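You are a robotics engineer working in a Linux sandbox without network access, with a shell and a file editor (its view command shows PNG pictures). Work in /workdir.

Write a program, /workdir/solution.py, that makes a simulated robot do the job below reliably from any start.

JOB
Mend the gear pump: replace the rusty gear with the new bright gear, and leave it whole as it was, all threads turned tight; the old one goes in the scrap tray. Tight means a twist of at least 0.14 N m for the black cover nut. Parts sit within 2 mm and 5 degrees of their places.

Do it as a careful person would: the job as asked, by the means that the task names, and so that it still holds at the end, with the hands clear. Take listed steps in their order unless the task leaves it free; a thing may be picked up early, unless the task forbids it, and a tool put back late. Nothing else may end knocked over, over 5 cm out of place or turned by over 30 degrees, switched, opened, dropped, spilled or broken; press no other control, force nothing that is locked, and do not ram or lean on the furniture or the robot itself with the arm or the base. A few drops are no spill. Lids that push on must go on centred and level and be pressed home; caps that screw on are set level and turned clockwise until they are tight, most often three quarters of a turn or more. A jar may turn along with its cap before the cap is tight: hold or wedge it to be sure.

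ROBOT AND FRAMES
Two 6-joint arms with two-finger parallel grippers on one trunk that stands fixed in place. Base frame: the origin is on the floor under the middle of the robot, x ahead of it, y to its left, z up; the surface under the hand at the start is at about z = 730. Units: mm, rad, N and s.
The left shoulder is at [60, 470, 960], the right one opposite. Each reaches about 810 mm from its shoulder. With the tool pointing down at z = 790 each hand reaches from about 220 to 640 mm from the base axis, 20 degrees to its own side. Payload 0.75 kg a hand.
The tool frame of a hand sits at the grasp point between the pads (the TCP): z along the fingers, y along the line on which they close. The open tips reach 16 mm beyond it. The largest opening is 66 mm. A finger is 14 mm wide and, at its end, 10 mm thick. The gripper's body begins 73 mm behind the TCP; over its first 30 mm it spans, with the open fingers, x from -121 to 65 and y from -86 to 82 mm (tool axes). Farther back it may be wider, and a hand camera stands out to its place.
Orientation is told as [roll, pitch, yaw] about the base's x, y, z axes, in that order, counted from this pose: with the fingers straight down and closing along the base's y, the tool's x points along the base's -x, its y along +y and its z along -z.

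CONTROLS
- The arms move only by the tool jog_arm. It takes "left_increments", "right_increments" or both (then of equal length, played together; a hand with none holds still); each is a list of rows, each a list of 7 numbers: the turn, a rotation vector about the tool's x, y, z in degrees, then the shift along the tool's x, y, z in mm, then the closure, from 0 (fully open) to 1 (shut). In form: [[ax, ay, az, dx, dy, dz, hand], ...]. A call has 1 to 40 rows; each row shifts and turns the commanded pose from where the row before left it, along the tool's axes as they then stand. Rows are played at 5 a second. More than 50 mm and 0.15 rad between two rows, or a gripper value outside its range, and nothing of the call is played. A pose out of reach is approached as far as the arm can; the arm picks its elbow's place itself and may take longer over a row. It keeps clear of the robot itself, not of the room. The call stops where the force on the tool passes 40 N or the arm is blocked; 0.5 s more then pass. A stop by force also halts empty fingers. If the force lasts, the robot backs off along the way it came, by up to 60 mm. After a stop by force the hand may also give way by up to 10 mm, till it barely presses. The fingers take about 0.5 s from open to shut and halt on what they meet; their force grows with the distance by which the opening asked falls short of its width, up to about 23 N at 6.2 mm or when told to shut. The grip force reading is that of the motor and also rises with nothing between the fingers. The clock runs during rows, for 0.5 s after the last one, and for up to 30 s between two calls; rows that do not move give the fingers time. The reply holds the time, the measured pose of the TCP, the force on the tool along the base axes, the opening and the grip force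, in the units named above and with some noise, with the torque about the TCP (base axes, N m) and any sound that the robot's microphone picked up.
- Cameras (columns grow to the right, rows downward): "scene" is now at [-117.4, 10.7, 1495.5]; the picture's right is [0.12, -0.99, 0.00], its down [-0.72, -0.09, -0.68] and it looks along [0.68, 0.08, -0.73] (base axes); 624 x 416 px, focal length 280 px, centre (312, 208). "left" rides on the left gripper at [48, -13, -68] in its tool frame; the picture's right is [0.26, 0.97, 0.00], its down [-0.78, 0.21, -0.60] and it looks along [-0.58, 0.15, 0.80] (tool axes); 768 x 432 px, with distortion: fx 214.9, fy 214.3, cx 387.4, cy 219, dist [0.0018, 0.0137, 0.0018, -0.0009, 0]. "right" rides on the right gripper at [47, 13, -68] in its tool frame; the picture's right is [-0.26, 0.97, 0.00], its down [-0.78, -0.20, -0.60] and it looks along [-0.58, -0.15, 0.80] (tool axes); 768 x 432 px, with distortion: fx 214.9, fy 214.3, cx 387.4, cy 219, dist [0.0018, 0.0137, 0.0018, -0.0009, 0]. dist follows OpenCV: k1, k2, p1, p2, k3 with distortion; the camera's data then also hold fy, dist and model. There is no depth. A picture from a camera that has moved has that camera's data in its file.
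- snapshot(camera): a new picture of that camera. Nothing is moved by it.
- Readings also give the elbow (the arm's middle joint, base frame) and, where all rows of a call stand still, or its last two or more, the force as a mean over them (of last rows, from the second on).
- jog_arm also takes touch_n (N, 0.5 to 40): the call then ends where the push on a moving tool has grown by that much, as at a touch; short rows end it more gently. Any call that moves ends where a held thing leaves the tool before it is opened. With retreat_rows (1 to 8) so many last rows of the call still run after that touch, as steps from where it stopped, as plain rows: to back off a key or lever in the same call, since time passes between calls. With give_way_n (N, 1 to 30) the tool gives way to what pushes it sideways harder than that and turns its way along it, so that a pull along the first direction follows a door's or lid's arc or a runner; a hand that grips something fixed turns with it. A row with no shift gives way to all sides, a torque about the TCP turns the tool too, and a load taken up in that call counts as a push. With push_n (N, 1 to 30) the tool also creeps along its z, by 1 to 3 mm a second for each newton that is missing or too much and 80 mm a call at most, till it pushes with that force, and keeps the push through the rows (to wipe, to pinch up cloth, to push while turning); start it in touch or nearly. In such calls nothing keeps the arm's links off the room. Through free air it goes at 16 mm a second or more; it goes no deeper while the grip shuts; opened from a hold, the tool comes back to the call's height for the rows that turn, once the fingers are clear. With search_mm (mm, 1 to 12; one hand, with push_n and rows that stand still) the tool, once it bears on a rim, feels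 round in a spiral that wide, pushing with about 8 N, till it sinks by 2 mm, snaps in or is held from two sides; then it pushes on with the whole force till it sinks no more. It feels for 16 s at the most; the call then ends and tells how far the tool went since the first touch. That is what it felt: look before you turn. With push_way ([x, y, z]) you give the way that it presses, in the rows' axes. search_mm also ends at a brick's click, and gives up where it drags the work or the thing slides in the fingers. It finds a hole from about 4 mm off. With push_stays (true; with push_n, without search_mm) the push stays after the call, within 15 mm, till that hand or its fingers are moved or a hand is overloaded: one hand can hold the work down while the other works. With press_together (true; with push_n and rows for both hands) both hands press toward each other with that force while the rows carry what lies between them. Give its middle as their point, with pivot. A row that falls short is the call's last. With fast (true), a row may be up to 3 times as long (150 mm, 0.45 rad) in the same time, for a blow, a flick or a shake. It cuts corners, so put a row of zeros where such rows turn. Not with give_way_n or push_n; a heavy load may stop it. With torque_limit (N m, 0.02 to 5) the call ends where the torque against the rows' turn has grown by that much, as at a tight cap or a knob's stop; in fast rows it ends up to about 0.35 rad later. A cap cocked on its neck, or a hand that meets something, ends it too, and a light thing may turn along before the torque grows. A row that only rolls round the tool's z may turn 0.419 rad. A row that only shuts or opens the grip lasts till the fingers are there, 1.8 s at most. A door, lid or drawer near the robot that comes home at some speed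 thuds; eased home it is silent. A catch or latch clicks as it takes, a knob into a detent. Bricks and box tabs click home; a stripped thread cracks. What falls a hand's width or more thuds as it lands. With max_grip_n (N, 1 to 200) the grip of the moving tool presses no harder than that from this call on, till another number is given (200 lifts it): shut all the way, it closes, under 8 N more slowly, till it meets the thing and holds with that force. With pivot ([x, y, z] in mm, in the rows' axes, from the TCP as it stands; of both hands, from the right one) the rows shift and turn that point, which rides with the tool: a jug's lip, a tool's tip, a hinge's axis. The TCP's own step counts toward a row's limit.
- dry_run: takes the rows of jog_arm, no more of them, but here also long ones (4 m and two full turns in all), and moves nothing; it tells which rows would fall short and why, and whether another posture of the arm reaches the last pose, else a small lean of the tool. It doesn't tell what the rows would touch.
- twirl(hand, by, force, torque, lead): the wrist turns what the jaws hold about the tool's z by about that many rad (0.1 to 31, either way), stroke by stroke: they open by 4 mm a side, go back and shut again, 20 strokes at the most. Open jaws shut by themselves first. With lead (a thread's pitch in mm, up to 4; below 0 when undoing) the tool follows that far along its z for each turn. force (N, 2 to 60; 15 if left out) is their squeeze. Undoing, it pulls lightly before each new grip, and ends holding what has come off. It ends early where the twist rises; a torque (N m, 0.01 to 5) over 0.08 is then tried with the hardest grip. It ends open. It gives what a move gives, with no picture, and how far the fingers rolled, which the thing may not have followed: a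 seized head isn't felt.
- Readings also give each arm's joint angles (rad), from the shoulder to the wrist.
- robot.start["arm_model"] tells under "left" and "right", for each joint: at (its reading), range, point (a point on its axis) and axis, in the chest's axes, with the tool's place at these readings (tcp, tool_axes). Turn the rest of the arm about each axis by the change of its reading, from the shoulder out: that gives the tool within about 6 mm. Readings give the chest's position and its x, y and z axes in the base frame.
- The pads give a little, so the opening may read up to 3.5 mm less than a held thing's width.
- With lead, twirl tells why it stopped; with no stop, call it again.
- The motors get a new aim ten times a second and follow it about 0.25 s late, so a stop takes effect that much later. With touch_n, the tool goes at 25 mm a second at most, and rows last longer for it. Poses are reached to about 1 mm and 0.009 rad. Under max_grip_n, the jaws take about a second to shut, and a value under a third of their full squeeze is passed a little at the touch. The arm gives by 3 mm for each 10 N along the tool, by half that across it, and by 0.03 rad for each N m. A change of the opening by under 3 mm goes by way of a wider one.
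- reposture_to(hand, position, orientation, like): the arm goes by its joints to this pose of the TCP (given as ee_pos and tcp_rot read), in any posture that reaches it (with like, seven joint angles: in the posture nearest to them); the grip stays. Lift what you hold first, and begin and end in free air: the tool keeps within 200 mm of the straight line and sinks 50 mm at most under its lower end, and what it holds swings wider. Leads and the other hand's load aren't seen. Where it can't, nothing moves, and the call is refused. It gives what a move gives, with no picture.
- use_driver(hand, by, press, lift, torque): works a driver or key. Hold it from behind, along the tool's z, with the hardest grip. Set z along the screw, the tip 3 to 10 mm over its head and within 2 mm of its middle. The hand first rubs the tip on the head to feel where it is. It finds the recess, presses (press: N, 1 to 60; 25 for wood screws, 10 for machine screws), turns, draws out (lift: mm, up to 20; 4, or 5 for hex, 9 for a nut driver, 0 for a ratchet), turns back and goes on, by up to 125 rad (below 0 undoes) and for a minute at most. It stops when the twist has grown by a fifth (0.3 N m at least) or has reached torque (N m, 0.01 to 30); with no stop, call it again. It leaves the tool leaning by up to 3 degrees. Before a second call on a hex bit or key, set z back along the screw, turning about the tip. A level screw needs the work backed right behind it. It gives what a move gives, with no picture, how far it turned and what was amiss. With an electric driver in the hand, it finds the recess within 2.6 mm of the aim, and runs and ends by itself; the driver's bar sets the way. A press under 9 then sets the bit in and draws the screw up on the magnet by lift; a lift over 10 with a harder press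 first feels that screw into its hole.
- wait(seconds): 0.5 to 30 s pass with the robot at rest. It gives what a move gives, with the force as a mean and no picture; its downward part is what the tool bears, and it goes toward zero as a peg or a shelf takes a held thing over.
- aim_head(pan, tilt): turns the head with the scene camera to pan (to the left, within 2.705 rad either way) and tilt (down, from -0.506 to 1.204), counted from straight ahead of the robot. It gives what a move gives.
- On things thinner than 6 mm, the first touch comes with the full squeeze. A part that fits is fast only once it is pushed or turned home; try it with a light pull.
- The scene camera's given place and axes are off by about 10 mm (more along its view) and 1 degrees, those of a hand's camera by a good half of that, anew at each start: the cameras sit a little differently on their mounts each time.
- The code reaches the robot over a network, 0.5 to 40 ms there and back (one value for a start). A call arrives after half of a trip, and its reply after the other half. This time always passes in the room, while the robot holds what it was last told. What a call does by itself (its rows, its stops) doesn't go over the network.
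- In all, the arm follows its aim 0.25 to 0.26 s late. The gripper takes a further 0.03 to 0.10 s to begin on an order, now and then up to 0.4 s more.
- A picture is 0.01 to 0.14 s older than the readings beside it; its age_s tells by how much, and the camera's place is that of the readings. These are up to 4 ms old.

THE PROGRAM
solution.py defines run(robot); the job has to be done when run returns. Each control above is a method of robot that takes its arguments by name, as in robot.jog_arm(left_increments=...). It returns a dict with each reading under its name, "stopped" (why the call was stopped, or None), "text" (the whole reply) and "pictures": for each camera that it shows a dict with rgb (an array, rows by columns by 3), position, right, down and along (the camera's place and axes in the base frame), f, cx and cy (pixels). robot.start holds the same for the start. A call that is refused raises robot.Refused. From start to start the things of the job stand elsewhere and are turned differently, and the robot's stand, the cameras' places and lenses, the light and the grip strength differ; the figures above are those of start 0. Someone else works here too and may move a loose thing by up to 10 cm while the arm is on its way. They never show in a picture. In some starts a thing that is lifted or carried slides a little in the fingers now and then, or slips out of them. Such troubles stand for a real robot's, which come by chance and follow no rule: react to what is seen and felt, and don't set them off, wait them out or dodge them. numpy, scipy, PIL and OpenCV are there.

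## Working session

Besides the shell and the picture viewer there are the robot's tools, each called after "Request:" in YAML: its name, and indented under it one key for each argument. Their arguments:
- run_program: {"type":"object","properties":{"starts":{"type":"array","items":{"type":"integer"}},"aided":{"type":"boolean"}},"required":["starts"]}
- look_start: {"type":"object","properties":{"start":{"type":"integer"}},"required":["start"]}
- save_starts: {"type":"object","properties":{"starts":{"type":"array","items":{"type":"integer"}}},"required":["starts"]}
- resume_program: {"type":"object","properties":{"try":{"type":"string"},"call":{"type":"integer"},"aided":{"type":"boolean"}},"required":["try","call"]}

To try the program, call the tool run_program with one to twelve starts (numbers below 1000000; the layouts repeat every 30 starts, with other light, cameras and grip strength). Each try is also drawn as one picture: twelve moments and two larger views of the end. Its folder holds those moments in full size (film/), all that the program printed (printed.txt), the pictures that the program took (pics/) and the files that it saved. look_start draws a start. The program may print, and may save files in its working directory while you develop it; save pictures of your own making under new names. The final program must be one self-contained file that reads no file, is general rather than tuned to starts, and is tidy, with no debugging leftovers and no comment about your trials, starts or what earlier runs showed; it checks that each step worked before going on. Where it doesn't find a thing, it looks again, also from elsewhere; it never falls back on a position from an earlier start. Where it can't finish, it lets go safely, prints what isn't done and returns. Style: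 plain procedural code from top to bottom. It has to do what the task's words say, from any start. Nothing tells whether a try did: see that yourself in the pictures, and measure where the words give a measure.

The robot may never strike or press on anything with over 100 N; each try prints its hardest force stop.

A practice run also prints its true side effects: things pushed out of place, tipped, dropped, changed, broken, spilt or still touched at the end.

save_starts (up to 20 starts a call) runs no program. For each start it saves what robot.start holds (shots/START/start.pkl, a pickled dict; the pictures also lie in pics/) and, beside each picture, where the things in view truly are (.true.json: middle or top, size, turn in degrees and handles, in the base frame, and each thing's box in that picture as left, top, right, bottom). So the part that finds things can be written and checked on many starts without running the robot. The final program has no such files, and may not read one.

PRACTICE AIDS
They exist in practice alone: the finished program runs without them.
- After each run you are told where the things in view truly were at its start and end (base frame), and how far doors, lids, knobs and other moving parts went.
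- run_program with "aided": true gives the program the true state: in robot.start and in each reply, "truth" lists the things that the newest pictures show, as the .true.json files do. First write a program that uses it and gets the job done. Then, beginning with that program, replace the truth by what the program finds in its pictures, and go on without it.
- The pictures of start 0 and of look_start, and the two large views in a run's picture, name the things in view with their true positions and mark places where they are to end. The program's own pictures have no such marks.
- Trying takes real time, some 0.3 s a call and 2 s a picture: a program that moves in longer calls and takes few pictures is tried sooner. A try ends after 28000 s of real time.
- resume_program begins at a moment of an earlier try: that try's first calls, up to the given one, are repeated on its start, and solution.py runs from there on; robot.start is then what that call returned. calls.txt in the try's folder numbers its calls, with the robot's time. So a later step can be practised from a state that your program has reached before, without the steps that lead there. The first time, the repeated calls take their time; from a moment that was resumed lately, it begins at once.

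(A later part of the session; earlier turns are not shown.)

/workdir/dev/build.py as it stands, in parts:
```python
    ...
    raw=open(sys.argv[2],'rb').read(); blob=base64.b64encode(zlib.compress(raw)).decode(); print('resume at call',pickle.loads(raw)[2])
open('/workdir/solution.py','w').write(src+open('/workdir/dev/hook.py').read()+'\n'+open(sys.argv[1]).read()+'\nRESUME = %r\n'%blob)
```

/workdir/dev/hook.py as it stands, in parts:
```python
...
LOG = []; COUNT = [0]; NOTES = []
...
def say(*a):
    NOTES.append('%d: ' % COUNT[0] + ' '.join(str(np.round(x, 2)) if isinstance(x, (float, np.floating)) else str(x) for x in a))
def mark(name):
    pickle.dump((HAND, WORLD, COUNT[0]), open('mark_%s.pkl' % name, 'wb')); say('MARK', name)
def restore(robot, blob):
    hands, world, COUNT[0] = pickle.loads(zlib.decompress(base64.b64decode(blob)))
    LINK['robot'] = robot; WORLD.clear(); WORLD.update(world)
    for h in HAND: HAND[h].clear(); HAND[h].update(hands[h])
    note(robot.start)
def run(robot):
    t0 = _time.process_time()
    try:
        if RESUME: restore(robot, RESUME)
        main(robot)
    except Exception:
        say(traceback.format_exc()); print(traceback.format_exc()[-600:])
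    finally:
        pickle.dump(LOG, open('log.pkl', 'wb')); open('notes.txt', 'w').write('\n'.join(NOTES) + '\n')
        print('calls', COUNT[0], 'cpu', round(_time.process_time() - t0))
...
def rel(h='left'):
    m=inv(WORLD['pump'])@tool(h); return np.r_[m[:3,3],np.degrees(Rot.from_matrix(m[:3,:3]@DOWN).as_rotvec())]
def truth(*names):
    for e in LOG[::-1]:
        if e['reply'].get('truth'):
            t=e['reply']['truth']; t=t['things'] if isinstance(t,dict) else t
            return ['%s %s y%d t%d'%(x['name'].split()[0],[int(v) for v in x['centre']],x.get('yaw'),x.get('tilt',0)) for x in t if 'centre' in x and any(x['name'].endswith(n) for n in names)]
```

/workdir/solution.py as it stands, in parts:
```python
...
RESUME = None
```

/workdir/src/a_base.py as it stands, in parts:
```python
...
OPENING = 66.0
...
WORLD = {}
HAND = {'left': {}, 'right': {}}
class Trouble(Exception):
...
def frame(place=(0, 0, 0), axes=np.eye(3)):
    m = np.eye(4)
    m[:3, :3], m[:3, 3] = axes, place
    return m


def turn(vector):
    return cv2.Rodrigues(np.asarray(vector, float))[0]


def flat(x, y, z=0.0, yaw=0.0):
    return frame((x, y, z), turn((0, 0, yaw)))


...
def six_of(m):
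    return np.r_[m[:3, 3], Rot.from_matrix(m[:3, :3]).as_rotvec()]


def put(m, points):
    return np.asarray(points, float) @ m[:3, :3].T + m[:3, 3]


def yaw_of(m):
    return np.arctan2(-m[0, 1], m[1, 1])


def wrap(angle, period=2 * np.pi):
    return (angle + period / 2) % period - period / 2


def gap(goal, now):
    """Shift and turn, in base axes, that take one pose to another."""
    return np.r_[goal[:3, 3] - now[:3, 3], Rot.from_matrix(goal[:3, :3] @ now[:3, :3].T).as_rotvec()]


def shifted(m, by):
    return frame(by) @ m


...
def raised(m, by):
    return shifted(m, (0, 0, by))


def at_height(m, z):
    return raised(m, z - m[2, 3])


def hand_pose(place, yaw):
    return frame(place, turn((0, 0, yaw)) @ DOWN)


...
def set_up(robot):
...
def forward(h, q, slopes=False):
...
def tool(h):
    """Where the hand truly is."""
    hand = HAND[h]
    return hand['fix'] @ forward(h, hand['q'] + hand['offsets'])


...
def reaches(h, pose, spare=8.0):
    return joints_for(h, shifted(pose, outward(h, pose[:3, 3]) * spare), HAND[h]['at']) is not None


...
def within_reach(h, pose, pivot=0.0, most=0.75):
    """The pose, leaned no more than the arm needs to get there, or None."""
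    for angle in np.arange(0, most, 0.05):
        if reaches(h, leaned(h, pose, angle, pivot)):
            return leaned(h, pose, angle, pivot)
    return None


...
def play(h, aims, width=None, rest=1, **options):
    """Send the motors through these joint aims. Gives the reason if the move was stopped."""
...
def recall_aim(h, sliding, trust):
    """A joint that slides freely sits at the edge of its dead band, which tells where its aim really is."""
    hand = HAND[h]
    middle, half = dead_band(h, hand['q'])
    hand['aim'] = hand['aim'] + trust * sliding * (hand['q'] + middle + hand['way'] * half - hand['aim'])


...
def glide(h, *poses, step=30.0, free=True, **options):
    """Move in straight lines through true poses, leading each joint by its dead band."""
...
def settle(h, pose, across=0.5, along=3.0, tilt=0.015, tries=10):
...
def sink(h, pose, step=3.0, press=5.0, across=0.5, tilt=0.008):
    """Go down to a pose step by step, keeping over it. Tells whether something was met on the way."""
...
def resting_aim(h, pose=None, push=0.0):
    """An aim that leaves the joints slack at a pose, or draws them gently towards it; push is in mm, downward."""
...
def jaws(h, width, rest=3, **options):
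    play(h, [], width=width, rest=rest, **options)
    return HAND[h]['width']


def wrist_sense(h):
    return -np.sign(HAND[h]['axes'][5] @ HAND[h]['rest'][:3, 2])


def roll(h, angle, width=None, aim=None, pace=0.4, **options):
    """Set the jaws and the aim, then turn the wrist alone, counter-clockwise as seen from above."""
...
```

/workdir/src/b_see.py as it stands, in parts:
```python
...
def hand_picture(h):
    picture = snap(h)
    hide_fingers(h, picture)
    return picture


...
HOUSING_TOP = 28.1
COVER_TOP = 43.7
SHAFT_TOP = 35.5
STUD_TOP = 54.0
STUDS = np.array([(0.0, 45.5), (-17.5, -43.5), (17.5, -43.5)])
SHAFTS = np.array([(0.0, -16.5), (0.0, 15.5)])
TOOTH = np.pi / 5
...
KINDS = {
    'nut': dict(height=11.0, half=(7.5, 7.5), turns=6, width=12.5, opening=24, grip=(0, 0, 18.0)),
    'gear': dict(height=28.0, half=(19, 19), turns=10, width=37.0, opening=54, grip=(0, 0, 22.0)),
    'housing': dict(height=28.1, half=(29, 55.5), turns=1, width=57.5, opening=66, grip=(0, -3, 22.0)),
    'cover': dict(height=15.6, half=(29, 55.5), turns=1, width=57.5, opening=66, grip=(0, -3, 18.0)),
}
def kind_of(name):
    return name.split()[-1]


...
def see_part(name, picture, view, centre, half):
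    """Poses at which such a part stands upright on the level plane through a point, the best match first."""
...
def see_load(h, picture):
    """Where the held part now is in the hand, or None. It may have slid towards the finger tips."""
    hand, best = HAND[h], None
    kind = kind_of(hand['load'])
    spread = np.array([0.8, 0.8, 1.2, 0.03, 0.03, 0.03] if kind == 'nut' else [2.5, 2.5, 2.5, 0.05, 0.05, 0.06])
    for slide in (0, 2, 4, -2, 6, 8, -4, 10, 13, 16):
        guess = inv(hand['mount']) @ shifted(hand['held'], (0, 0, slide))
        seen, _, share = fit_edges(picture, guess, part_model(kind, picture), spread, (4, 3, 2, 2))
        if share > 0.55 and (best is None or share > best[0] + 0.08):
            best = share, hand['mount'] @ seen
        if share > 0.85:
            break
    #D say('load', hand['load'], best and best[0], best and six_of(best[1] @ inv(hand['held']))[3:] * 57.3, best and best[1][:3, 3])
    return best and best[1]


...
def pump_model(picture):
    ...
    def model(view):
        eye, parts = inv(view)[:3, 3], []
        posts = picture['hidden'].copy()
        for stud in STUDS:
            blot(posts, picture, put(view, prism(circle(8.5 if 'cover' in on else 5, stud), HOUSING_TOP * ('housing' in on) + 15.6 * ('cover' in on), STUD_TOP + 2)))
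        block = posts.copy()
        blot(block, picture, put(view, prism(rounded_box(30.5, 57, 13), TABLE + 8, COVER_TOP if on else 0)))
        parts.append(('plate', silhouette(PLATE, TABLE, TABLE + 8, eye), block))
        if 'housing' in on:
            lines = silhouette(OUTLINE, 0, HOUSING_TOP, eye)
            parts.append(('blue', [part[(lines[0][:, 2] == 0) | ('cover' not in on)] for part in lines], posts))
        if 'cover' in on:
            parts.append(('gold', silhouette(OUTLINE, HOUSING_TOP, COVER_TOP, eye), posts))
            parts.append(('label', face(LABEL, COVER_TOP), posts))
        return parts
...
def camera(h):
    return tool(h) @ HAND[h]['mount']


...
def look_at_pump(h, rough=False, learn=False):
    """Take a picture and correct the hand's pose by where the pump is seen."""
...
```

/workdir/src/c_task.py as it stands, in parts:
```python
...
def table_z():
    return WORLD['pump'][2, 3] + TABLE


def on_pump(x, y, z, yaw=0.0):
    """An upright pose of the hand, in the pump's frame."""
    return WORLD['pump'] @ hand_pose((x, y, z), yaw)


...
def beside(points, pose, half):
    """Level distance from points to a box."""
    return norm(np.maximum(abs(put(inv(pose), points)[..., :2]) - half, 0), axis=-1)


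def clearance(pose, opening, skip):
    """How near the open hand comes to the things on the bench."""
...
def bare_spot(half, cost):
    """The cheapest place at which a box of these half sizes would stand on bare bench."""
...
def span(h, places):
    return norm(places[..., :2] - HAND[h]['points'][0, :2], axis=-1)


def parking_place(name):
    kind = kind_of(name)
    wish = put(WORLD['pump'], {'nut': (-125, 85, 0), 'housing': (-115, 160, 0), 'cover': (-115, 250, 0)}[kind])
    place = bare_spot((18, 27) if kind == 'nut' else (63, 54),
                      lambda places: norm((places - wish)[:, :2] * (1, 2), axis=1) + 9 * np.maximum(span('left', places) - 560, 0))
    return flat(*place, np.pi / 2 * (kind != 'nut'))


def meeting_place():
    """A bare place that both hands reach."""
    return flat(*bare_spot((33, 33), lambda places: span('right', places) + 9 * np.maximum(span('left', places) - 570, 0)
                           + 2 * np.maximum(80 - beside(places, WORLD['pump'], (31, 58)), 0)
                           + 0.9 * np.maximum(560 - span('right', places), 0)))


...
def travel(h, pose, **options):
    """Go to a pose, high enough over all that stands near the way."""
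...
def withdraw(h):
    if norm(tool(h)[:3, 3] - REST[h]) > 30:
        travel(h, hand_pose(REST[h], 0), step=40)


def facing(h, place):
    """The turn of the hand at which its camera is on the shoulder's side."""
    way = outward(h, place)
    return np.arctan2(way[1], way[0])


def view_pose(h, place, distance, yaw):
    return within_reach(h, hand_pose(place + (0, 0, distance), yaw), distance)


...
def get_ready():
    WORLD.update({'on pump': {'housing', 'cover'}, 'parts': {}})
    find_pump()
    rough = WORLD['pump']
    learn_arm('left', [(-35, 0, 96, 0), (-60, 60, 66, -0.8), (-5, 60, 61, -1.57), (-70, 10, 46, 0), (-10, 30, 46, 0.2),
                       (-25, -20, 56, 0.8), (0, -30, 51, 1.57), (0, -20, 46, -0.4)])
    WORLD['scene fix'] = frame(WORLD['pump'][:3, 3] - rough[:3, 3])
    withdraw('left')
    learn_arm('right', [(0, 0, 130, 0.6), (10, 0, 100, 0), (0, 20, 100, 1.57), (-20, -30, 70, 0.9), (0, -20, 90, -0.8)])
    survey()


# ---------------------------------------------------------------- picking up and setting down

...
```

```bash
cd /workdir; python - <<'E'
import re
p='src/c_task.py'; s=open(p).read()
s=s[:s.index('# ---------------------------------------------------------------- picking up and setting down')]
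open(p,'w').write(s)
E
cat > src/d_handle.py <<'E'
# ---------------------------------------------------------------- picking up and setting down

def floors(name):
    """The heights at which a part that was lost or moved may stand."""
    last, base = WORLD['parts'][name], WORLD['pump'][2, 3]
    heights = [last[2, 3], table_z()]
    if name == 'new gear':
        heights.append(table_z() + 20)
    if beside(last[:3, 3], WORLD['pump'], (31, 58)) < 40:
        heights += [base + z for z in {'nut': (COVER_TOP, STUD_TOP), 'gear': (0, 28, SHAFT_TOP), 'housing': (0, 28, STUD_TOP),
                                       'cover': (HOUSING_TOP, STUD_TOP)}[kind_of(name)]]
    return [z for k, z in enumerate(heights) if all(abs(z - other) > 3 for other in heights[:k])]


def is_another(name, pose):
    """Whether a pose is that of a like part which is known to stand there."""
    others = [other for key, other in {**WORLD['parts'], **WORLD['fitted']}.items() if key != name and kind_of(key) == kind_of(name)]
    return any(norm(other[:2, 3] - pose[:2, 3]) < 11 for other in others)


def sight(h, name, half):
    """Where a loose part stands near its last known place, by one picture; or None."""
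    picture, last, found = hand_picture(h), WORLD['parts'][name], []
    for floor in [last[2, 3]] if half < 30 else floors(name):
        found += see_part(name, picture, inv(camera(h)), np.r_[last[:2, 3], floor], half)
    found = [(0.2 * norm(pose[:2, 3] - last[:2, 3]) - 100 * share, pose) for share, pose in found if not is_another(name, pose)]
    #D say('sight', name, [(round(c), six_of(inv(WORLD['pump']) @ p)[[0, 1, 2, 5]] * (1, 1, 1, 57.3)) for c, p in sorted(found, key=lambda item: item[0])][:3], truth(name))
    if not found:
        return None
    WORLD['parts'][name] = min(found, key=lambda item: item[0])[1]
    return WORLD['parts'][name]


def find_part(h, name):
    last = WORLD['parts'][name]
    top = last[:3, 3] + (0, 0, KINDS[kind_of(name)]['height'])
    for by, distance, yaw in (((0, 0), 75, 0), ((20, 0), 130, 0), ((0, -50), 120, -1.2), ((0, 50), 120, 1.2), ((80, 0), 120, 0),
                              ((-70, 0), 120, 0)):
        pose = view_pose(h, top + (*by, 0), distance, yaw)
        if pose is not None:
            travel(h, pose, width=OPENING)
            if sight(h, name, 130) is not None:
                return WORLD['parts'][name]
    raise Trouble('the %s is not to be seen' % name)


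def period(name):
    return 2 * np.pi / KINDS[kind_of(name)]['turns']


def grips(name, phase=0.0, leans=(0,)):
    """The poses of the hand, in a part's frame, at which it can hold the part."""
    kind = KINDS[kind_of(name)]
    yaws = phase + np.arange(kind['turns']) * period(name) if kind['turns'] > 1 else [-np.pi / 2]
    return [hand_pose(kind['grip'], yaw) @ frame(axes=turn((0, -lean, 0))) for lean in leans for yaw in yaws]


def over_pump(pose):
    return beside(pose[:3, 3], WORLD['pump'], (31, 58)) < 1


def best_grip(h, name, choices, goal=None):
    """Of these grips the one with most room round it that the arm reaches, also at the goal."""
    part, kind = WORLD['parts'][name], kind_of(name)

    def cost(grip):
        pose = part @ grip
        if kind == 'gear' and over_pump(part):
            return abs(wrap(yaw_of(inv(WORLD['pump']) @ pose) + np.pi / 2))
        return (60 * np.arccos(min(-grip[2, 2], 1)) - 2 * min(clearance(pose, KINDS[kind]['opening'], name), 15)
                + 4 * abs(wrap(yaw_of(pose) - facing(h, part[:3, 3]))) - 6 * pose[0, 0] * (part[0, 3] > 450))

    for grip in sorted(choices, key=cost):
        places = [part] if goal is None else [part, flat(*goal, yaw_of(part) + facing(h, goal) - facing(h, part[:3, 3]))]
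        if all(reaches(h, raised(place @ grip, up)) for place in places for up in (0, 45)):
            return grip
    return None


def lose_load(h):
    """Note that the part has left the hand; it is to be looked for below."""
    hand = HAND[h]
    #D hand_picture(h); say('LOST', hand['load'], rel(h), truth(hand['load']))
    WORLD['parts'][hand['load']] = flat(*hand['last seen'][:2], table_z())
    hand['load'] = None


def holding(h):
    """Check by feel and by sight that the part is still in the hand, and note how it sits there."""
    hand = HAND[h]
    if hand['load'] and abs(hand['width'] - KINDS[kind_of(hand['load'])]['width']) > 3.5:
        lose_load(h)
    if hand['load']:
        held = see_load(h, hand_picture(h))
        hand['held'] = hand['held'] if held is None else held
        hand['last seen'] = tool(h)[:3, 3]
    return hand['load'] is not None


def take(h, name, part):
    """Note that the jaws hold a part that stands at this pose."""
    held = inv(tool(h)) @ part
    grip = put(held, KINDS[kind_of(name)]['grip'])
    HAND[h].update({'load': name, 'held': shifted(held, (0, -grip[1], 0)), 'last seen': part[:3, 3]})
    WORLD['parts'].pop(name, None)


def rise(h, by, step=12.0):
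    glide(h, within_reach(h, raised(tool(h), by)), step=step, free=False)


def pick_up(h, name, choices, goal=None):
    """Try to take a loose part. Gives None if this arm does not reach it, else whether the hand has it."""
    kind = KINDS[kind_of(name)]
    part = find_part(h, name)
    grip = best_grip(h, name, choices, goal)
    if grip is None:
        return None
    top = WORLD['pump'][2, 3] + STUD_TOP if over_pump(part) else part[2, 3]
    travel(h, at_height(part @ grip, max(part[2, 3] + kind['height'], top - 10) + 30), width=kind['opening'], step=20)
    near = sight(h, name, 25)
    if near is None or norm(near[:2, 3] - part[:2, 3]) > 8:
        return False
    part = flat(*near[:3, 3], yaw_of(part) + wrap(yaw_of(near) - yaw_of(part), period(name)))
    sink(h, part @ grip, across=0.7)
    #D say('at grip', name, gap(part @ grip, tool(h)) * U, rel(h))
    play(h, [resting_aim(h)])
    if gap(part @ grip, tool(h))[2] > -4 and abs(jaws(h, 0) - kind['width']) < 2:
        take(h, name, part)
        holding(h)
        rise(h, max(top - part[2, 3], 0) + 15, step=5.0)
        if holding(h):
            return True
    jaws(h, kind['opening'])
    rise(h, 45)
    return False


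def let_go(h):
    hand = HAND[h]
    play(h, [resting_aim(h)])
    part = tool(h) @ hand['held']
    jaws(h, KINDS[kind_of(hand['load'])]['opening'])
    hand['load'] = None
    rise(h, 45)
    return part


def bringing(h, spot, yaw):
    """The pose of the hand, turned so, at which its load stands at a spot; it leans if it must."""
    held = HAND[h]['held']
    pose = flat(*spot, yaw - yaw_of(inv(held))) @ inv(held)
    return within_reach(h, pose, held[2, 3])


def set_down(h, spot, yaw):
    """Stand the held part at a spot. Gives False if it slipped out on the way."""
    name = HAND[h]['load']
    travel(h, bringing(h, spot + (0, 0, 25), yaw))
    if not holding(h):
        return False
    sink(h, bringing(h, spot - (0, 0, 25), yaw), across=1.0, press=4.0)
    if not holding(h):
        return False
    #D say('set down', name, (tool(h) @ HAND[h]['held'])[:3, 3] - spot)
    part = let_go(h)
    WORLD['parts'][name] = flat(*part[:2, 3], spot[2], yaw_of(part))
    return True


LEANS = (0, 0.12, 0.24, 0.36, 0.48, 0.6)


def bring_near(name):
    """Move a part that the left hand cannot take upright to a place where it can."""
    place = WORLD['parts'][name][:3, 3]
    h = min(HAND, key=lambda h: span(h, place))
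    goal = meeting_place()
    if h == 'right':
        withdraw('left')
    if pick_up(h, name, grips(name, TOOTH / 2 * (kind_of(name) == 'gear'), LEANS), goal):
        set_down(h, goal, yaw_of(tool(h)) + facing(h, goal) - facing(h, tool(h)[:3, 3]))
    if h == 'right':
        withdraw(h)


def get_hold(name, choices):
    """Take a part with the left hand, wherever it has got to."""
    for _ in range(8):
        part = WORLD['parts'][name]
        got = pick_up('left', name, choices) if over_pump(part) or span('left', part[:3, 3]) < 590 else None
        if got:
            return
        if got is None:
            bring_near(name)
    raise Trouble('the %s could not be picked up' % name)


def park(name, choices):
    for _ in range(5):
        if not HAND['left']['load']:
            get_hold(name, choices)
        if set_down('left', parking_place(name), 0.0):
            return
    raise Trouble('the %s could not be put aside' % name)


E
cat > src/e_job.py <<'E'
# ---------------------------------------------------------------- the nuts

NUTS = ['first nut', 'second nut', 'third nut']
SIXTH = np.pi / 3
STROKE = 5 * SIXTH
NUT_GRIP = COVER_TOP + 18.5
TIGHT = 0.18    # as read at the wrist, whose own friction is a part of it


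def over_stud(h, stud, height, yaw=None):
    yaw = yaw_of(inv(WORLD['pump']) @ tool(h)) if yaw is None else yaw
    return within_reach(h, on_pump(*stud, height, yaw), 12)


def wrist_room(h, way):
    """How far the wrist can still turn counter-clockwise (way 1) or clockwise (way -1)."""
    return 2.92 - way * wrist_sense(h) * HAND[h]['q'][5]


def comes_up(h):
    """Pull lightly at what the jaws hold."""
    hand = HAND[h]
    low, aim, slope = tool(h)[2, 3], hand['aim'], forward(h, hand['q'], True)[1][2, 1]
    for k in range(1, 9):
        play(h, [aim + np.eye(6)[1] * 4 * k / slope])
        if hand['force'][2] < -8:
            break
        if tool(h)[2, 3] > low + 3:
            hand['way'] = np.eye(6)[1] * np.sign(slope)
            recall_aim(h, hand['way'] != 0, 1)
            return True
    play(h, [aim])
    return False


def turn_back(h, stud, height, angle):
    """Open the jaws and turn them round the nut for a new stroke."""
    roll(h, angle, 22, resting_aim(h, over_stud(h, stud, height)))
    settle(h, over_stud(h, stud, height), across=1.2, along=3, tilt=0.03, tries=3)


def unscrew(h, name, stud):
    """Turn a nut off its stud and lift it."""
    travel(h, over_stud(h, stud, NUT_GRIP + 35, 0), width=24)
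    look_at_pump(h)
    yaw = -SIXTH * (wrist_room(h, -1) // SIXTH)
    roll(h, yaw)
    glide(h, over_stud(h, stud, NUT_GRIP + 12, yaw), step=12)
    sink(h, over_stud(h, stud, NUT_GRIP, yaw))
    turned = 0.0
    for _ in range(14):
        angle = min(STROKE, wrist_room(h, 1))
        turned += angle
        height = NUT_GRIP + min(0.13 * turned, 6)
        roll(h, angle, 0, resting_aim(h, over_stud(h, stud, height)))
        #D say('turned', np.degrees(turned), HAND[h]['width'], rel())
        grip = (inv(WORLD['pump']) @ tool(h))[2, 3] - STUD_TOP + 1.5
        if abs(HAND[h]['width'] - KINDS['nut']['width']) < 3 and turned > 26 and comes_up(h):
            del WORLD['fitted'][name]
            take(h, name, tool(h) @ inv(hand_pose((0, 0, grip), 0)))
            rise(h, 12)
            holding(h)
            return
        turn_back(h, stud, height, -STROKE)
    raise Trouble('the %s does not come off' % name)


def start_nut(h, stud):
    """Set the held nut on a stud and give it its first turn. Tells whether the thread has taken it."""
    hand = HAND[h]
    spot = put(WORLD['pump'], (*stud, STUD_TOP))
    travel(h, bringing(h, spot + (0, 0, 25), 0))
    roll(h, wrist_room(h, 1))
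    for by in ((0, 0), (0, 0), (1.5, 0), (-1.5, 0), (0, 1.5), (0, -1.5), (0, 0)):
        if not holding(h):
            return False
        look_at_pump(h)
        yaw = yaw_of(tool(h))
        glide(h, bringing(h, spot + (*by, 9), yaw), step=8)
        sink(h, bringing(h, spot + (*by, -8), yaw), step=2.0, press=4.0)
        #D say('nut on stud', six_of(inv(WORLD['pump']) @ tool(h) @ hand['held'])[:3] - (*stud, 0), hand['force'])
        roll(h, -STROKE, aim=resting_aim(h, push=6), pace=0.2, torque_limit=0.15)
        #D say('first turn', rel(), hand['force'], hand['width'])
        play(h, [resting_aim(h)])
        if not comes_up(h):
            hand['load'] = None
            return True
        rise(h, 12)
        roll(h, wrist_room(h, 1))
    return False


def twist_tight(h):
    """Turn the nut on in small steps until it is firm or the jaws yield. Gives the twist that it took."""
    hand, twists = HAND[h], [0.0]
    width = hand['width']
    while len(twists) < 25 and wrist_room(h, -1) > 0 and np.mean(twists[-2:]) < 0.25 and hand['width'] < width + 0.9:
        roll(h, -0.035)
        twists.append(hand['torque'][2])
    #D say('twists', np.array(twists), width, hand['width'])
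    return np.convolve(twists, (0.5, 0.5)).max()


def screw_home(h, stud):
    """Run a nut down its stud and tighten it. Gives the twist that it took."""
    turned = STROKE
    for _ in range(16):
        height = NUT_GRIP + max(5.5 - 0.16 * turned, 0)
        turn_back(h, stud, height, SIXTH * min(wrist_room(h, 1) // SIXTH, 5))
        angle = min(STROKE, wrist_room(h, -1) - 0.1)
        stopped = roll(h, -angle, 0, resting_aim(h, over_stud(h, stud, height)), pace=0.2, torque_limit=0.13)
        turned += angle
        #D say('run down', np.degrees(turned), HAND[h]['width'], rel(), HAND[h]['torque'][2], stopped)
        twist = twist_tight(h) if stopped else 0.0
        if twist > TIGHT:
            break
    play(h, [resting_aim(h)])
    jaws(h, 24)
    rise(h, 35)
    return twist


def fit_nut(name, stud):
    for _ in range(5):
        get_hold(name, grips(name))
        if start_nut('left', stud):
            WORLD['fitted'][name] = WORLD['pump'] @ flat(*stud, COVER_TOP)
            twist = screw_home('left', stud)
            if twist < TIGHT:
                raise Trouble('the %s does not get tight' % name)
            print('The %s is tight: %.2f N m at the wrist.' % (name, twist))
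            return
        if HAND['left']['load']:
            park(name, grips(name))
    raise Trouble('the %s does not start on its stud' % name)


# ---------------------------------------------------------------- housing, cover and gears

TRIALS = [(0, 0, 0), (0, 0, 0), (1.2, 0, 1), (-1.2, 0, -1), (0, 1.2, -1), (0, -1.2, 1), (1.5, 1.5, 2), (-1.5, -1.5, -2),
          (-1.5, 1.5, 2), (1.5, -1.5, -2)]


def take_off(name):
    WORLD['parts'][name] = WORLD['fitted'].pop(name)
    WORLD['on pump'].discard(name)
    park(name, grips(name))


def seat_pose(h, seat):
    """The pose of the hand that puts its load on a seat, with the jaws closing across the pump."""
    hand = HAND[h]
    off = wrap(yaw_of(WORLD['pump']) - np.pi / 2 - yaw_of(seat @ inv(hand['held'])))
    return seat @ flat(0, 0, 0, off - wrap(off, period(hand['load']))) @ inv(hand['held'])


def lower_onto(h, seat, entry):
    """Work the held part down onto its seat, trying a little to each side wherever it sticks."""
    hand, spin = HAND[h], 0.07 if kind_of(HAND[h]['load']) == 'gear' else 0.008
    travel(h, raised(seat_pose(h, seat), max(entry, STUD_TOP - seat[2, 3] + WORLD['pump'][2, 3]) + 20))
    if not holding(h):
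        return False
    look_at_pump(h)
    level, trials, middle = entry + 6, list(TRIALS), seat
    while trials:
        dx, dy, da = trials.pop(0)
        aim = shifted(middle, (dx, dy, 0)) @ flat(0, 0, 0, da * spin)
        glide(h, raised(seat_pose(h, aim), level + 3), step=6, free=False)
        sink(h, raised(seat_pose(h, aim), -6))
        #D say('lowered', hand['load'], (dx, dy, da), gap(tool(h) @ hand['held'], seat) * U, hand['force'])
        if not holding(h):
            return False
        play(h, [resting_aim(h)])
        height = (tool(h) @ hand['held'])[2, 3] - seat[2, 3]
        #D say('   height', height, truth(hand['load']))
        if height < 2.5:
            return True
        if height < level - 10:
            trials, middle = list(TRIALS), aim
        level = height + 1
    return False


def sits(h, name, seat):
    """Look whether a part is on its seat."""
    WORLD['parts'][name] = seat
    pose = sight(h, name, 25)
    if pose is None or abs(gap(pose, seat)[:3]).max() > 3 or abs(wrap(gap(pose, seat)[5], period(name))) > 0.15:
        return False
    WORLD['fitted'][name] = seat
    del WORLD['parts'][name]
    return True


def fit(name, seat, entry, choices):
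    for _ in range(5):
        get_hold(name, choices)
        if lower_onto('left', seat, entry):
            let_go('left')
            if sits('left', name, seat):
                WORLD['on pump'].add(name)
                return
        elif HAND['left']['load']:
            rise('left', entry + 10, step=5.0)
            if holding('left'):
                park(name, choices)
    raise Trouble('the %s does not go on' % name)


def find_rusty(h):
    """The seat of the rusty gear, and the grip on a gear at which the jaws close across the pump there."""
    for y, yaw in ((0, -np.pi / 2), (0, 0), (-20, np.pi / 2), (20, -0.8)):
        travel(h, within_reach(h, on_pump(0, y, 85, yaw)), width=OPENING)
        view = inv(camera(h)) @ WORLD['pump']
        for _, pose in see_part('old gear', hand_picture(h), view, np.zeros(3), 40):
            for shaft in SHAFTS:
                if norm(pose[:3, 3] - (*shaft, 0)) < 5:
                    phase = TOOTH / 2 * round(wrap(-np.pi / 2 - yaw_of(pose), TOOTH) / (TOOTH / 2))
                    return WORLD['pump'] @ flat(*shaft, 0, yaw_of(pose)), grips('gear', phase)
    raise Trouble('no rusty gear is to be seen in the pump')


def scrap(name, choices):
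    for _ in range(5):
        get_hold(name, choices)
        h, spot = 'left', WORLD['tray'][:3, 3] + (0, 0, 4)
        if span(h, spot) > 660:
            if not set_down(h, meeting_place(), 0.0):
                continue
            withdraw(h)
            h = 'right'
            if not pick_up(h, name, choices):
                withdraw(h)
                continue
        yaw = facing(h, spot) + wrap(yaw_of(WORLD['tray']) - facing(h, spot), np.pi)
        done = set_down(h, spot, yaw)
        #D hand_picture(h); say('scrapped', truth(name), truth('tray'))
        if h == 'right':
            withdraw(h)
        if done:
            return
    raise Trouble('the old gear does not get into the tray')


# ---------------------------------------------------------------- the job

def mend():
    get_ready()
    pump = WORLD['pump']
    WORLD['parts']['new gear'] = raised(WORLD['carton'], 20)
    for _ in range(5):
        if span('left', WORLD['parts']['new gear'][:3, 3]) > 590:
            bring_near('new gear')
    seats = {'housing': pump, 'cover': raised(pump, HOUSING_TOP)}
    WORLD['fitted'].update(seats, **{name: pump @ flat(*stud, COVER_TOP) for name, stud in zip(NUTS, STUDS)})
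    #D mark('ready')
    for name, stud in zip(NUTS, STUDS):
        unscrew('left', name, stud)
        park(name, grips(name))
    #D mark('nuts_off')
    take_off('cover')
    take_off('housing')
    #D mark('open')
    seat, choices = find_rusty('left')
    WORLD['parts']['old gear'] = seat
    scrap('old gear', choices)
    #D mark('scrapped')
    fit('new gear', seat, SHAFT_TOP, choices)
    #D mark('gear_in')
    fit('housing', seats['housing'], STUD_TOP, grips('housing'))
    #D mark('housing_on')
    fit('cover', seats['cover'], STUD_TOP - HOUSING_TOP, grips('cover'))
    #D mark('cover_on')
    for name, stud in zip(NUTS, STUDS):
        fit_nut(name, stud)


def run(robot):
    set_up(robot)
    mend()
    for h in HAND:
        withdraw(h)
E
python - <<'E'
p='/workdir/src/c_task.py'; s=open(p).read()
s=s.replace("""    return flat(*place, np.pi / 2 * (kind != 'nut'))
""","""    return place
""").replace("""    place = bare_spot((18, 27) if kind == 'nut' else (63, 54),
                      lambda places: norm((places - wish)[:, :2] * (1, 2), axis=1) + 9 * np.maximum(span('left', places) - 560, 0))
    return place
""","""    return bare_spot((18, 27) if kind == 'nut' else (63, 54),
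                     lambda places: norm((places - wish)[:, :2] * (1, 2), axis=1) + 9 * np.maximum(span('left', places) - 560, 0))
""").replace("""    return flat(*bare_spot((33, 33), lambda places: span('right', places) + 9 * np.maximum(span('left', places) - 570, 0)
                           + 2 * np.maximum(80 - beside(places, WORLD['pump'], (31, 58)), 0)
                           + 0.9 * np.maximum(560 - span('right', places), 0)))
""","""    return bare_spot((33, 33), lambda places: span('right', places) + 9 * np.maximum(span('left', places) - 570, 0)
                     + 2 * np.maximum(80 - beside(places, WORLD['pump'], (31, 58)), 0)
                     + 0.9 * np.maximum(560 - span('right', places), 0))
""").replace("""    kind = kind_of(name)
    wish =""","""    kind = kind_of(name)
    if kind == 'gear':
        return meeting_place()
    wish =""").replace("'parts': {}})","'parts': {}, 'fitted': {}})")
open(p,'w').write(s)
p='/workdir/src/b_see.py'; s=open(p).read()
s=s.replace("for slide in (0, 2, 4, -2, 6, 8, -4, 10, 13, 16):","for slide in (0, 2, 4, -2, 6, 8, -4, 10, 12, 14, 16, 18, 20, 22, -7, -10, -13, -16):")
s=s.replace("COVER_TOP if on else 0)))","COVER_TOP if 'housing' in on else 0)))")
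open(p,'w').write(s)
p='/workdir/src/a_base.py'; s=open(p).read()
s=s.replace("np.arange(0, most, 0.05)","np.arange(0, most, 0.025)")
open(p,'w').write(s)
p='/workdir/dev/hook.py'; s=open(p).read()
s=s[:s.index('def truth')]+'''def truth(name):
    key={'new gear':'bright gear','old gear':'rusty gear','cover':'pump cover'}.get(name,name.split()[-1])
    for e in LOG[::-1]:
        if e['reply'].get('truth'):
            t=e['reply']['truth']; t=t['things'] if isinstance(t,dict) else t
            for x in t:
                if x['name'].endswith('gear housing') and 'P' not in TRUE: TRUE['P']=np.array(x['centre'])-(0,0,14.7)
            return ['%s y%d t%d'%((np.array(x['centre'])-TRUE.get('P',0)).round().astype(int).tolist(),x.get('yaw'),x.get('tilt',0)) for x in t if 'centre' in x and x['name'].endswith(key)]
TRUE={}
'''
s=s.replace("        if RESUME: restore(robot, RESUME)\n","        if RESUME: restore(robot, RESUME)\n        LOG.append(dict(n=0,name='start',args={},reply={'truth':robot.start.get('truth')},stack=[],state=None)); truth('x')\n")
open(p,'w').write(s)
E
echo 'def main(robot): job(robot)' > dev/full.py; python dev/build.py dev/full.py; python -m pyflakes solution.py 2>/dev/null | head; python -c "import ast;ast.parse(open('/workdir/solution.py').read())"
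```

```text
(no output)
```

Request:
run_program:
  starts: [1,9,2,4]
  aided: true

```text
start 1: the program ran to its end; ended at 1039 s after 636 calls; force stops 0; side effects: none; picture: runs/021_start1/film.png
truly, at the start (base frame, mm): bright gear middle [407.0, -144.0, 764.0], turned -78.0 degrees; blue gear housing middle [425.0, 71.0, 792.0], turned -90.0 degrees; gold pump cover middle [425.0, 71.0, 814.0], turned -90.0 degrees; black cover nut middle [425.0, 116.0, 827.0], turned -90.0 degrees; black cover nut middle [407.0, 27.0, 827.0], turned -90.0 degrees; black cover nut middle [442.0, 27.0, 827.0], turned -90.0 degrees; scrap tray top [328.0, 8.0, 734.0], turned 90.0 degrees; scrap tray middle [328.0, 8.0, 744.0], turned 90.0 degrees; gear carton middle [407.0, -144.0, 740.0], turned -78.0 degrees; yellow nut driver middle [495.0, 230.0, 804.0], turned -90.0 degrees; forged piston middle [315.0, -341.0, 791.0], turned -90.0 degrees; gear pump leaflet middle [695.0, 55.0, 863.0], turned -83.0 degrees; black guide plate middle [293.0, 478.0, 764.0], turned -90.0 degrees
truly, at the end (base frame, mm): blue gear housing middle [425.0, 70.0, 792.0], turned -90.0 degrees; gold pump cover middle [425.0, 70.0, 814.0], turned -90.0 degrees; black cover nut middle [425.0, 116.0, 827.0], turned 125.0 degrees; rusty gear middle [331.0, 7.0, 748.0], turned 17.0 degrees; scrap tray top [328.0, 8.0, 734.0], turned 90.0 degrees; yellow nut driver middle [499.0, 228.0, 804.0], turned -90.0 degrees; forged piston middle [315.0, -341.0, 791.0], turned -90.0 degrees; scrap tray middle [328.0, 8.0, 744.0], turned 90.0 degrees; gear pump leaflet middle [695.0, 55.0, 863.0], turned -83.0 degrees; red pin button middle [315.0, -447.0, 747.0],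 turned 90.0 degrees; steel wrist pin middle [315.0, -495.0, 769.0], turned 90.0 degrees; gear carton middle [408.0, -144.0, 740.0], turned -78.0 degrees; black guide plate middle [293.0, 478.0, 764.0], turned -90.0 degrees
Traceback (most recent call last):
  File "solution.py", line 1570, in run
    main(robot)
    ~~~~^^^^^^^
  File "solution.py", line 1589, in main
    def main(robot): job(robot)
                     ~~~^^^^^^^
  File "solution.py", line 1538, in job
    mend()
    ~~~~^^
  File "solution.py", line 1533, in mend
    fit_nut(name, stud)
    ~~~~~~~^^^^^^^^^^^^
  File "solution.py", line 1388, in fit_nut
    raise Trouble('the %s does not get tight' % name)
<run_path>.Trouble: the first nut does not get tight

calls 636 cpu 43

start 9: the program ran to its end; ended at 1522 s after 972 calls; force stops 4, the hardest at 49 N; side effects: none; picture: runs/021_start9/film.png
truly, at the start (base frame, mm): bright gear middle [500.0, -129.0, 764.0], turned -77.0 degrees; blue gear housing middle [475.0, 70.0, 792.0], turned -90.0 degrees; gold pump cover middle [475.0, 70.0, 814.0], turned -90.0 degrees; black cover nut middle [475.0, 116.0, 827.0], turned -90.0 degrees; black cover nut middle [457.0, 27.0, 827.0], turned -90.0 degrees; black cover nut middle [492.0, 27.0, 827.0], turned -90.0 degrees; scrap tray top [312.0, -56.0, 734.0], turned -96.0 degrees; yellow nut driver middle [545.0, 230.0, 804.0], turned -90.0 degrees; scrap tray middle [312.0, -56.0, 744.0], turned -96.0 degrees; gear carton middle [500.0, -129.0, 740.0], turned -77.0 degrees; forged piston middle [365.0, -341.0, 791.0], turned -90.0 degrees; black guide plate middle [343.0, 478.0, 764.0], turned -90.0 degrees; rocker stud middle [335.0, 538.0, 761.0], turned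 90.0 degrees; rocker stud middle [335.0, 574.0, 761.0], turned 90.0 degrees
truly, at the end (base frame, mm): blue gear housing middle [475.0, 71.0, 792.0], turned -90.0 degrees; gold pump cover middle [475.0, 70.0, 814.0], turned -90.0 degrees; black cover nut middle [457.0, 27.0, 827.0], turned 125.0 degrees; rusty gear middle [308.0, -61.0, 748.0], turned 13.0 degrees; scrap tray top [312.0, -56.0, 734.0], turned -96.0 degrees; forged piston middle [365.0, -341.0, 791.0], turned -90.0 degrees; gear carton middle [500.0, -129.0, 740.0], turned -77.0 degrees; scrap tray middle [312.0, -56.0, 744.0], turned -96.0 degrees; yellow nut driver middle [545.0, 230.0, 804.0], turned -90.0 degrees; red pin button middle [365.0, -447.0, 747.0], turned 90.0 degrees; steel wrist pin middle [365.0, -495.0, 769.0], turned 90.0 degrees; gear pump leaflet middle [736.0, 11.0, 863.0], turned -88.0 degrees
The first nut is tight: 0.31 N m at the wrist.
Traceback (most recent call last):
  File "solution.py", line 1570, in run
    main(robot)
    ~~~~^^^^^^^
  File "solution.py", line 1589, in main
    def main(robot): job(robot)
                     ~~~^^^^^^^
  File "solution.py", line 1538, in job
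    mend()
    ~~~~^^
  File "solution.py", line 1533, in mend
    fit_nut(name, stud)
    ~~~~~~~^^^^^^^^^^^^
  File "solution.py", line 1388, in fit_nut
    raise Trouble('the %s does not get tight' % name)
<run_path>.Trouble: the second nut does not get tight

calls 972 cpu 59

start 2: the program ran to its end; ended at 628 s after 355 calls; force stops 0; side effects: none; picture: runs/021_start2/film.png
truly, at the start (base frame, mm): bright gear middle [444.0, -81.0, 764.0], turned -92.0 degrees; blue gear housing middle [425.0, 70.0, 792.0], turned -90.0 degrees; gold pump cover middle [425.0, 70.0, 814.0], turned -90.0 degrees; black cover nut middle [425.0, 116.0, 827.0], turned -90.0 degrees; black cover nut middle [407.0, 27.0, 827.0], turned -90.0 degrees; black cover nut middle [442.0, 27.0, 827.0], turned -90.0 degrees; scrap tray top [309.0, -153.0, 734.0], turned -101.0 degrees; yellow nut driver middle [495.0, 230.0, 804.0], turned -90.0 degrees; scrap tray middle [309.0, -153.0, 744.0], turned -101.0 degrees; gear carton middle [444.0, -81.0, 740.0], turned -92.0 degrees; forged piston middle [315.0, -341.0, 791.0], turned -90.0 degrees; gear pump leaflet middle [660.0, -3.0, 863.0], turned -87.0 degrees; black guide plate middle [293.0, 478.0, 764.0], turned -90.0 degrees; rocker stud middle [285.0, 538.0, 761.0], turned 90.0 degrees; red pin button middle [315.0, -447.0, 747.0], turned 90.0 degrees; rocker stud middle [285.0, 574.0, 761.0], turned 90.0 degrees
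truly, at the end (base frame, mm): bright gear middle [425.0, 86.0, 792.0], turned -90.0 degrees; bright gear middle [278.0, -28.0, 744.0], turned -72.0 degrees; blue gear housing middle [425.0, 70.0, 792.0], turned -90.0 degrees; gold pump cover middle [310.0, 320.0, 737.0], turned 1.0 degrees; black cover nut middle [299.0, 155.0, 735.0], turned 31.0 degrees; black cover nut middle [336.0, 155.0, 735.0], turned 31.0 degrees; rusty gear middle [425.0, 54.0, 792.0], turned -72.0 degrees; scrap tray top [309.0, -153.0, 734.0], turned -101.0 degrees; yellow nut driver middle [495.0, 230.0, 804.0], turned -90.0 degrees; gear carton middle [444.0, -81.0, 740.0], turned -92.0 degrees; forged piston middle [315.0, -341.0, 791.0], turned -90.0 degrees; gear pump leaflet middle [660.0, -3.0, 863.0], turned -87.0 degrees; red pin button middle [315.0, -447.0, 747.0], turned 90.0 degrees; scrap tray middle [309.0, -153.0, 744.0], turned -101.0 degrees; steel wrist pin middle [315.0, -495.0, 769.0], turned 90.0 degrees; black guide plate middle [293.0, 478.0, 764.0], turned -90.0 degrees
tion.py", line 1589, in main
    def main(robot): job(robot)
                     ~~~^^^^^^^
  File "solution.py", line 1538, in job
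    mend()
    ~~~~^^
  File "solution.py", line 1520, in mend
    take_off('housing')
    ~~~~~~~~^^^^^^^^^^^
  File "solution.py", line 1405, in take_off
    park(name, grips(name))
    ~~~~^^^^^^^^^^^^^^^^^^^
  File "solution.py", line 1253, in park
    get_hold(name, choices)
    ~~~~~~~~^^^^^^^^^^^^^^^
  File "solution.py", line 1247, in get_hold
    raise Trouble('the %s could not be picked up' % name)
<run_path>.Trouble: the housing could not be picked up

calls 355 cpu 31

start 4: the program ran to its end; ended at 1852 s after 1242 calls; force stops 20, the hardest at 60 N; side effects: none; picture: runs/021_start4/film.png
truly, at the start (base frame, mm): bright gear middle [417.0, -73.0, 764.0], turned -78.0 degrees; blue gear housing middle [475.0, 120.0, 792.0], turned -90.0 degrees; gold pump cover middle [475.0, 120.0, 814.0], turned -90.0 degrees; black cover nut middle [475.0, 166.0, 827.0], turned -90.0 degrees; black cover nut middle [457.0, 77.0, 827.0], turned -90.0 degrees; scrap tray top [575.0, -168.0, 734.0], turned -12.0 degrees; yellow nut driver middle [545.0, 280.0, 804.0], turned -90.0 degrees; gear carton middle [417.0, -73.0, 740.0], turned -78.0 degrees; forged piston middle [365.0, -291.0, 791.0], turned -90.0 degrees; scrap tray middle [575.0, -168.0, 744.0], turned -12.0 degrees; red pin button middle [365.0, -397.0, 747.0], turned 90.0 degrees; black guide plate middle [343.0, 528.0, 764.0], turned -90.0 degrees; steel wrist pin middle [365.0, -445.0, 769.0], turned 90.0 degrees
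truly, at the end (base frame, mm): blue gear housing middle [475.0, 120.0, 792.0], turned -90.0 degrees; gold pump cover middle [475.0, 120.0, 814.0], turned -90.0 degrees; black cover nut middle [493.0, 77.0, 827.0], turned 129.0 degrees; rusty gear middle [578.0, -172.0, 748.0], turned 59.0 degrees; scrap tray top [575.0, -168.0, 734.0], turned -12.0 degrees; forged piston middle [365.0, -291.0, 791.0], turned -90.0 degrees; gear carton middle [417.0, -73.0, 740.0], turned -78.0 degrees; yellow nut driver middle [545.0, 280.0, 804.0], turned -90.0 degrees; red pin button middle [365.0, -397.0, 747.0], turned 90.0 degrees; steel wrist pin middle [365.0, -445.0, 769.0], turned 90.0 degrees; scrap tray middle [575.0, -168.0, 744.0], turned -12.0 degrees; gear pump leaflet middle [774.0, 126.0, 863.0], turned -88.0 degrees; bushed connecting rod middle [365.0, -652.0, 742.0], turned -90.0 degrees
The first nut is tight: 0.24 N m at the wrist.
The second nut is tight: 0.30 N m at the wrist.
Traceback (most recent call last):
  File "solution.py", line 1570, in run
    main(robot)
    ~~~~^^^^^^^
  File "solution.py", line 1589, in main
    def main(robot): job(robot)
                     ~~~^^^^^^^
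  File "solution.py", line 1538, in job
    mend()
    ~~~~^^
  File "solution.py", line 1533, in mend
    fit_nut(name, stud)
    ~~~~~~~^^^^^^^^^^^^
  File "solution.py", line 1388, in fit_nut
    raise Trouble('the %s does not get tight' % name)
<run_path>.Trouble: the third nut does not get tight

calls 1242 cpu 67
```

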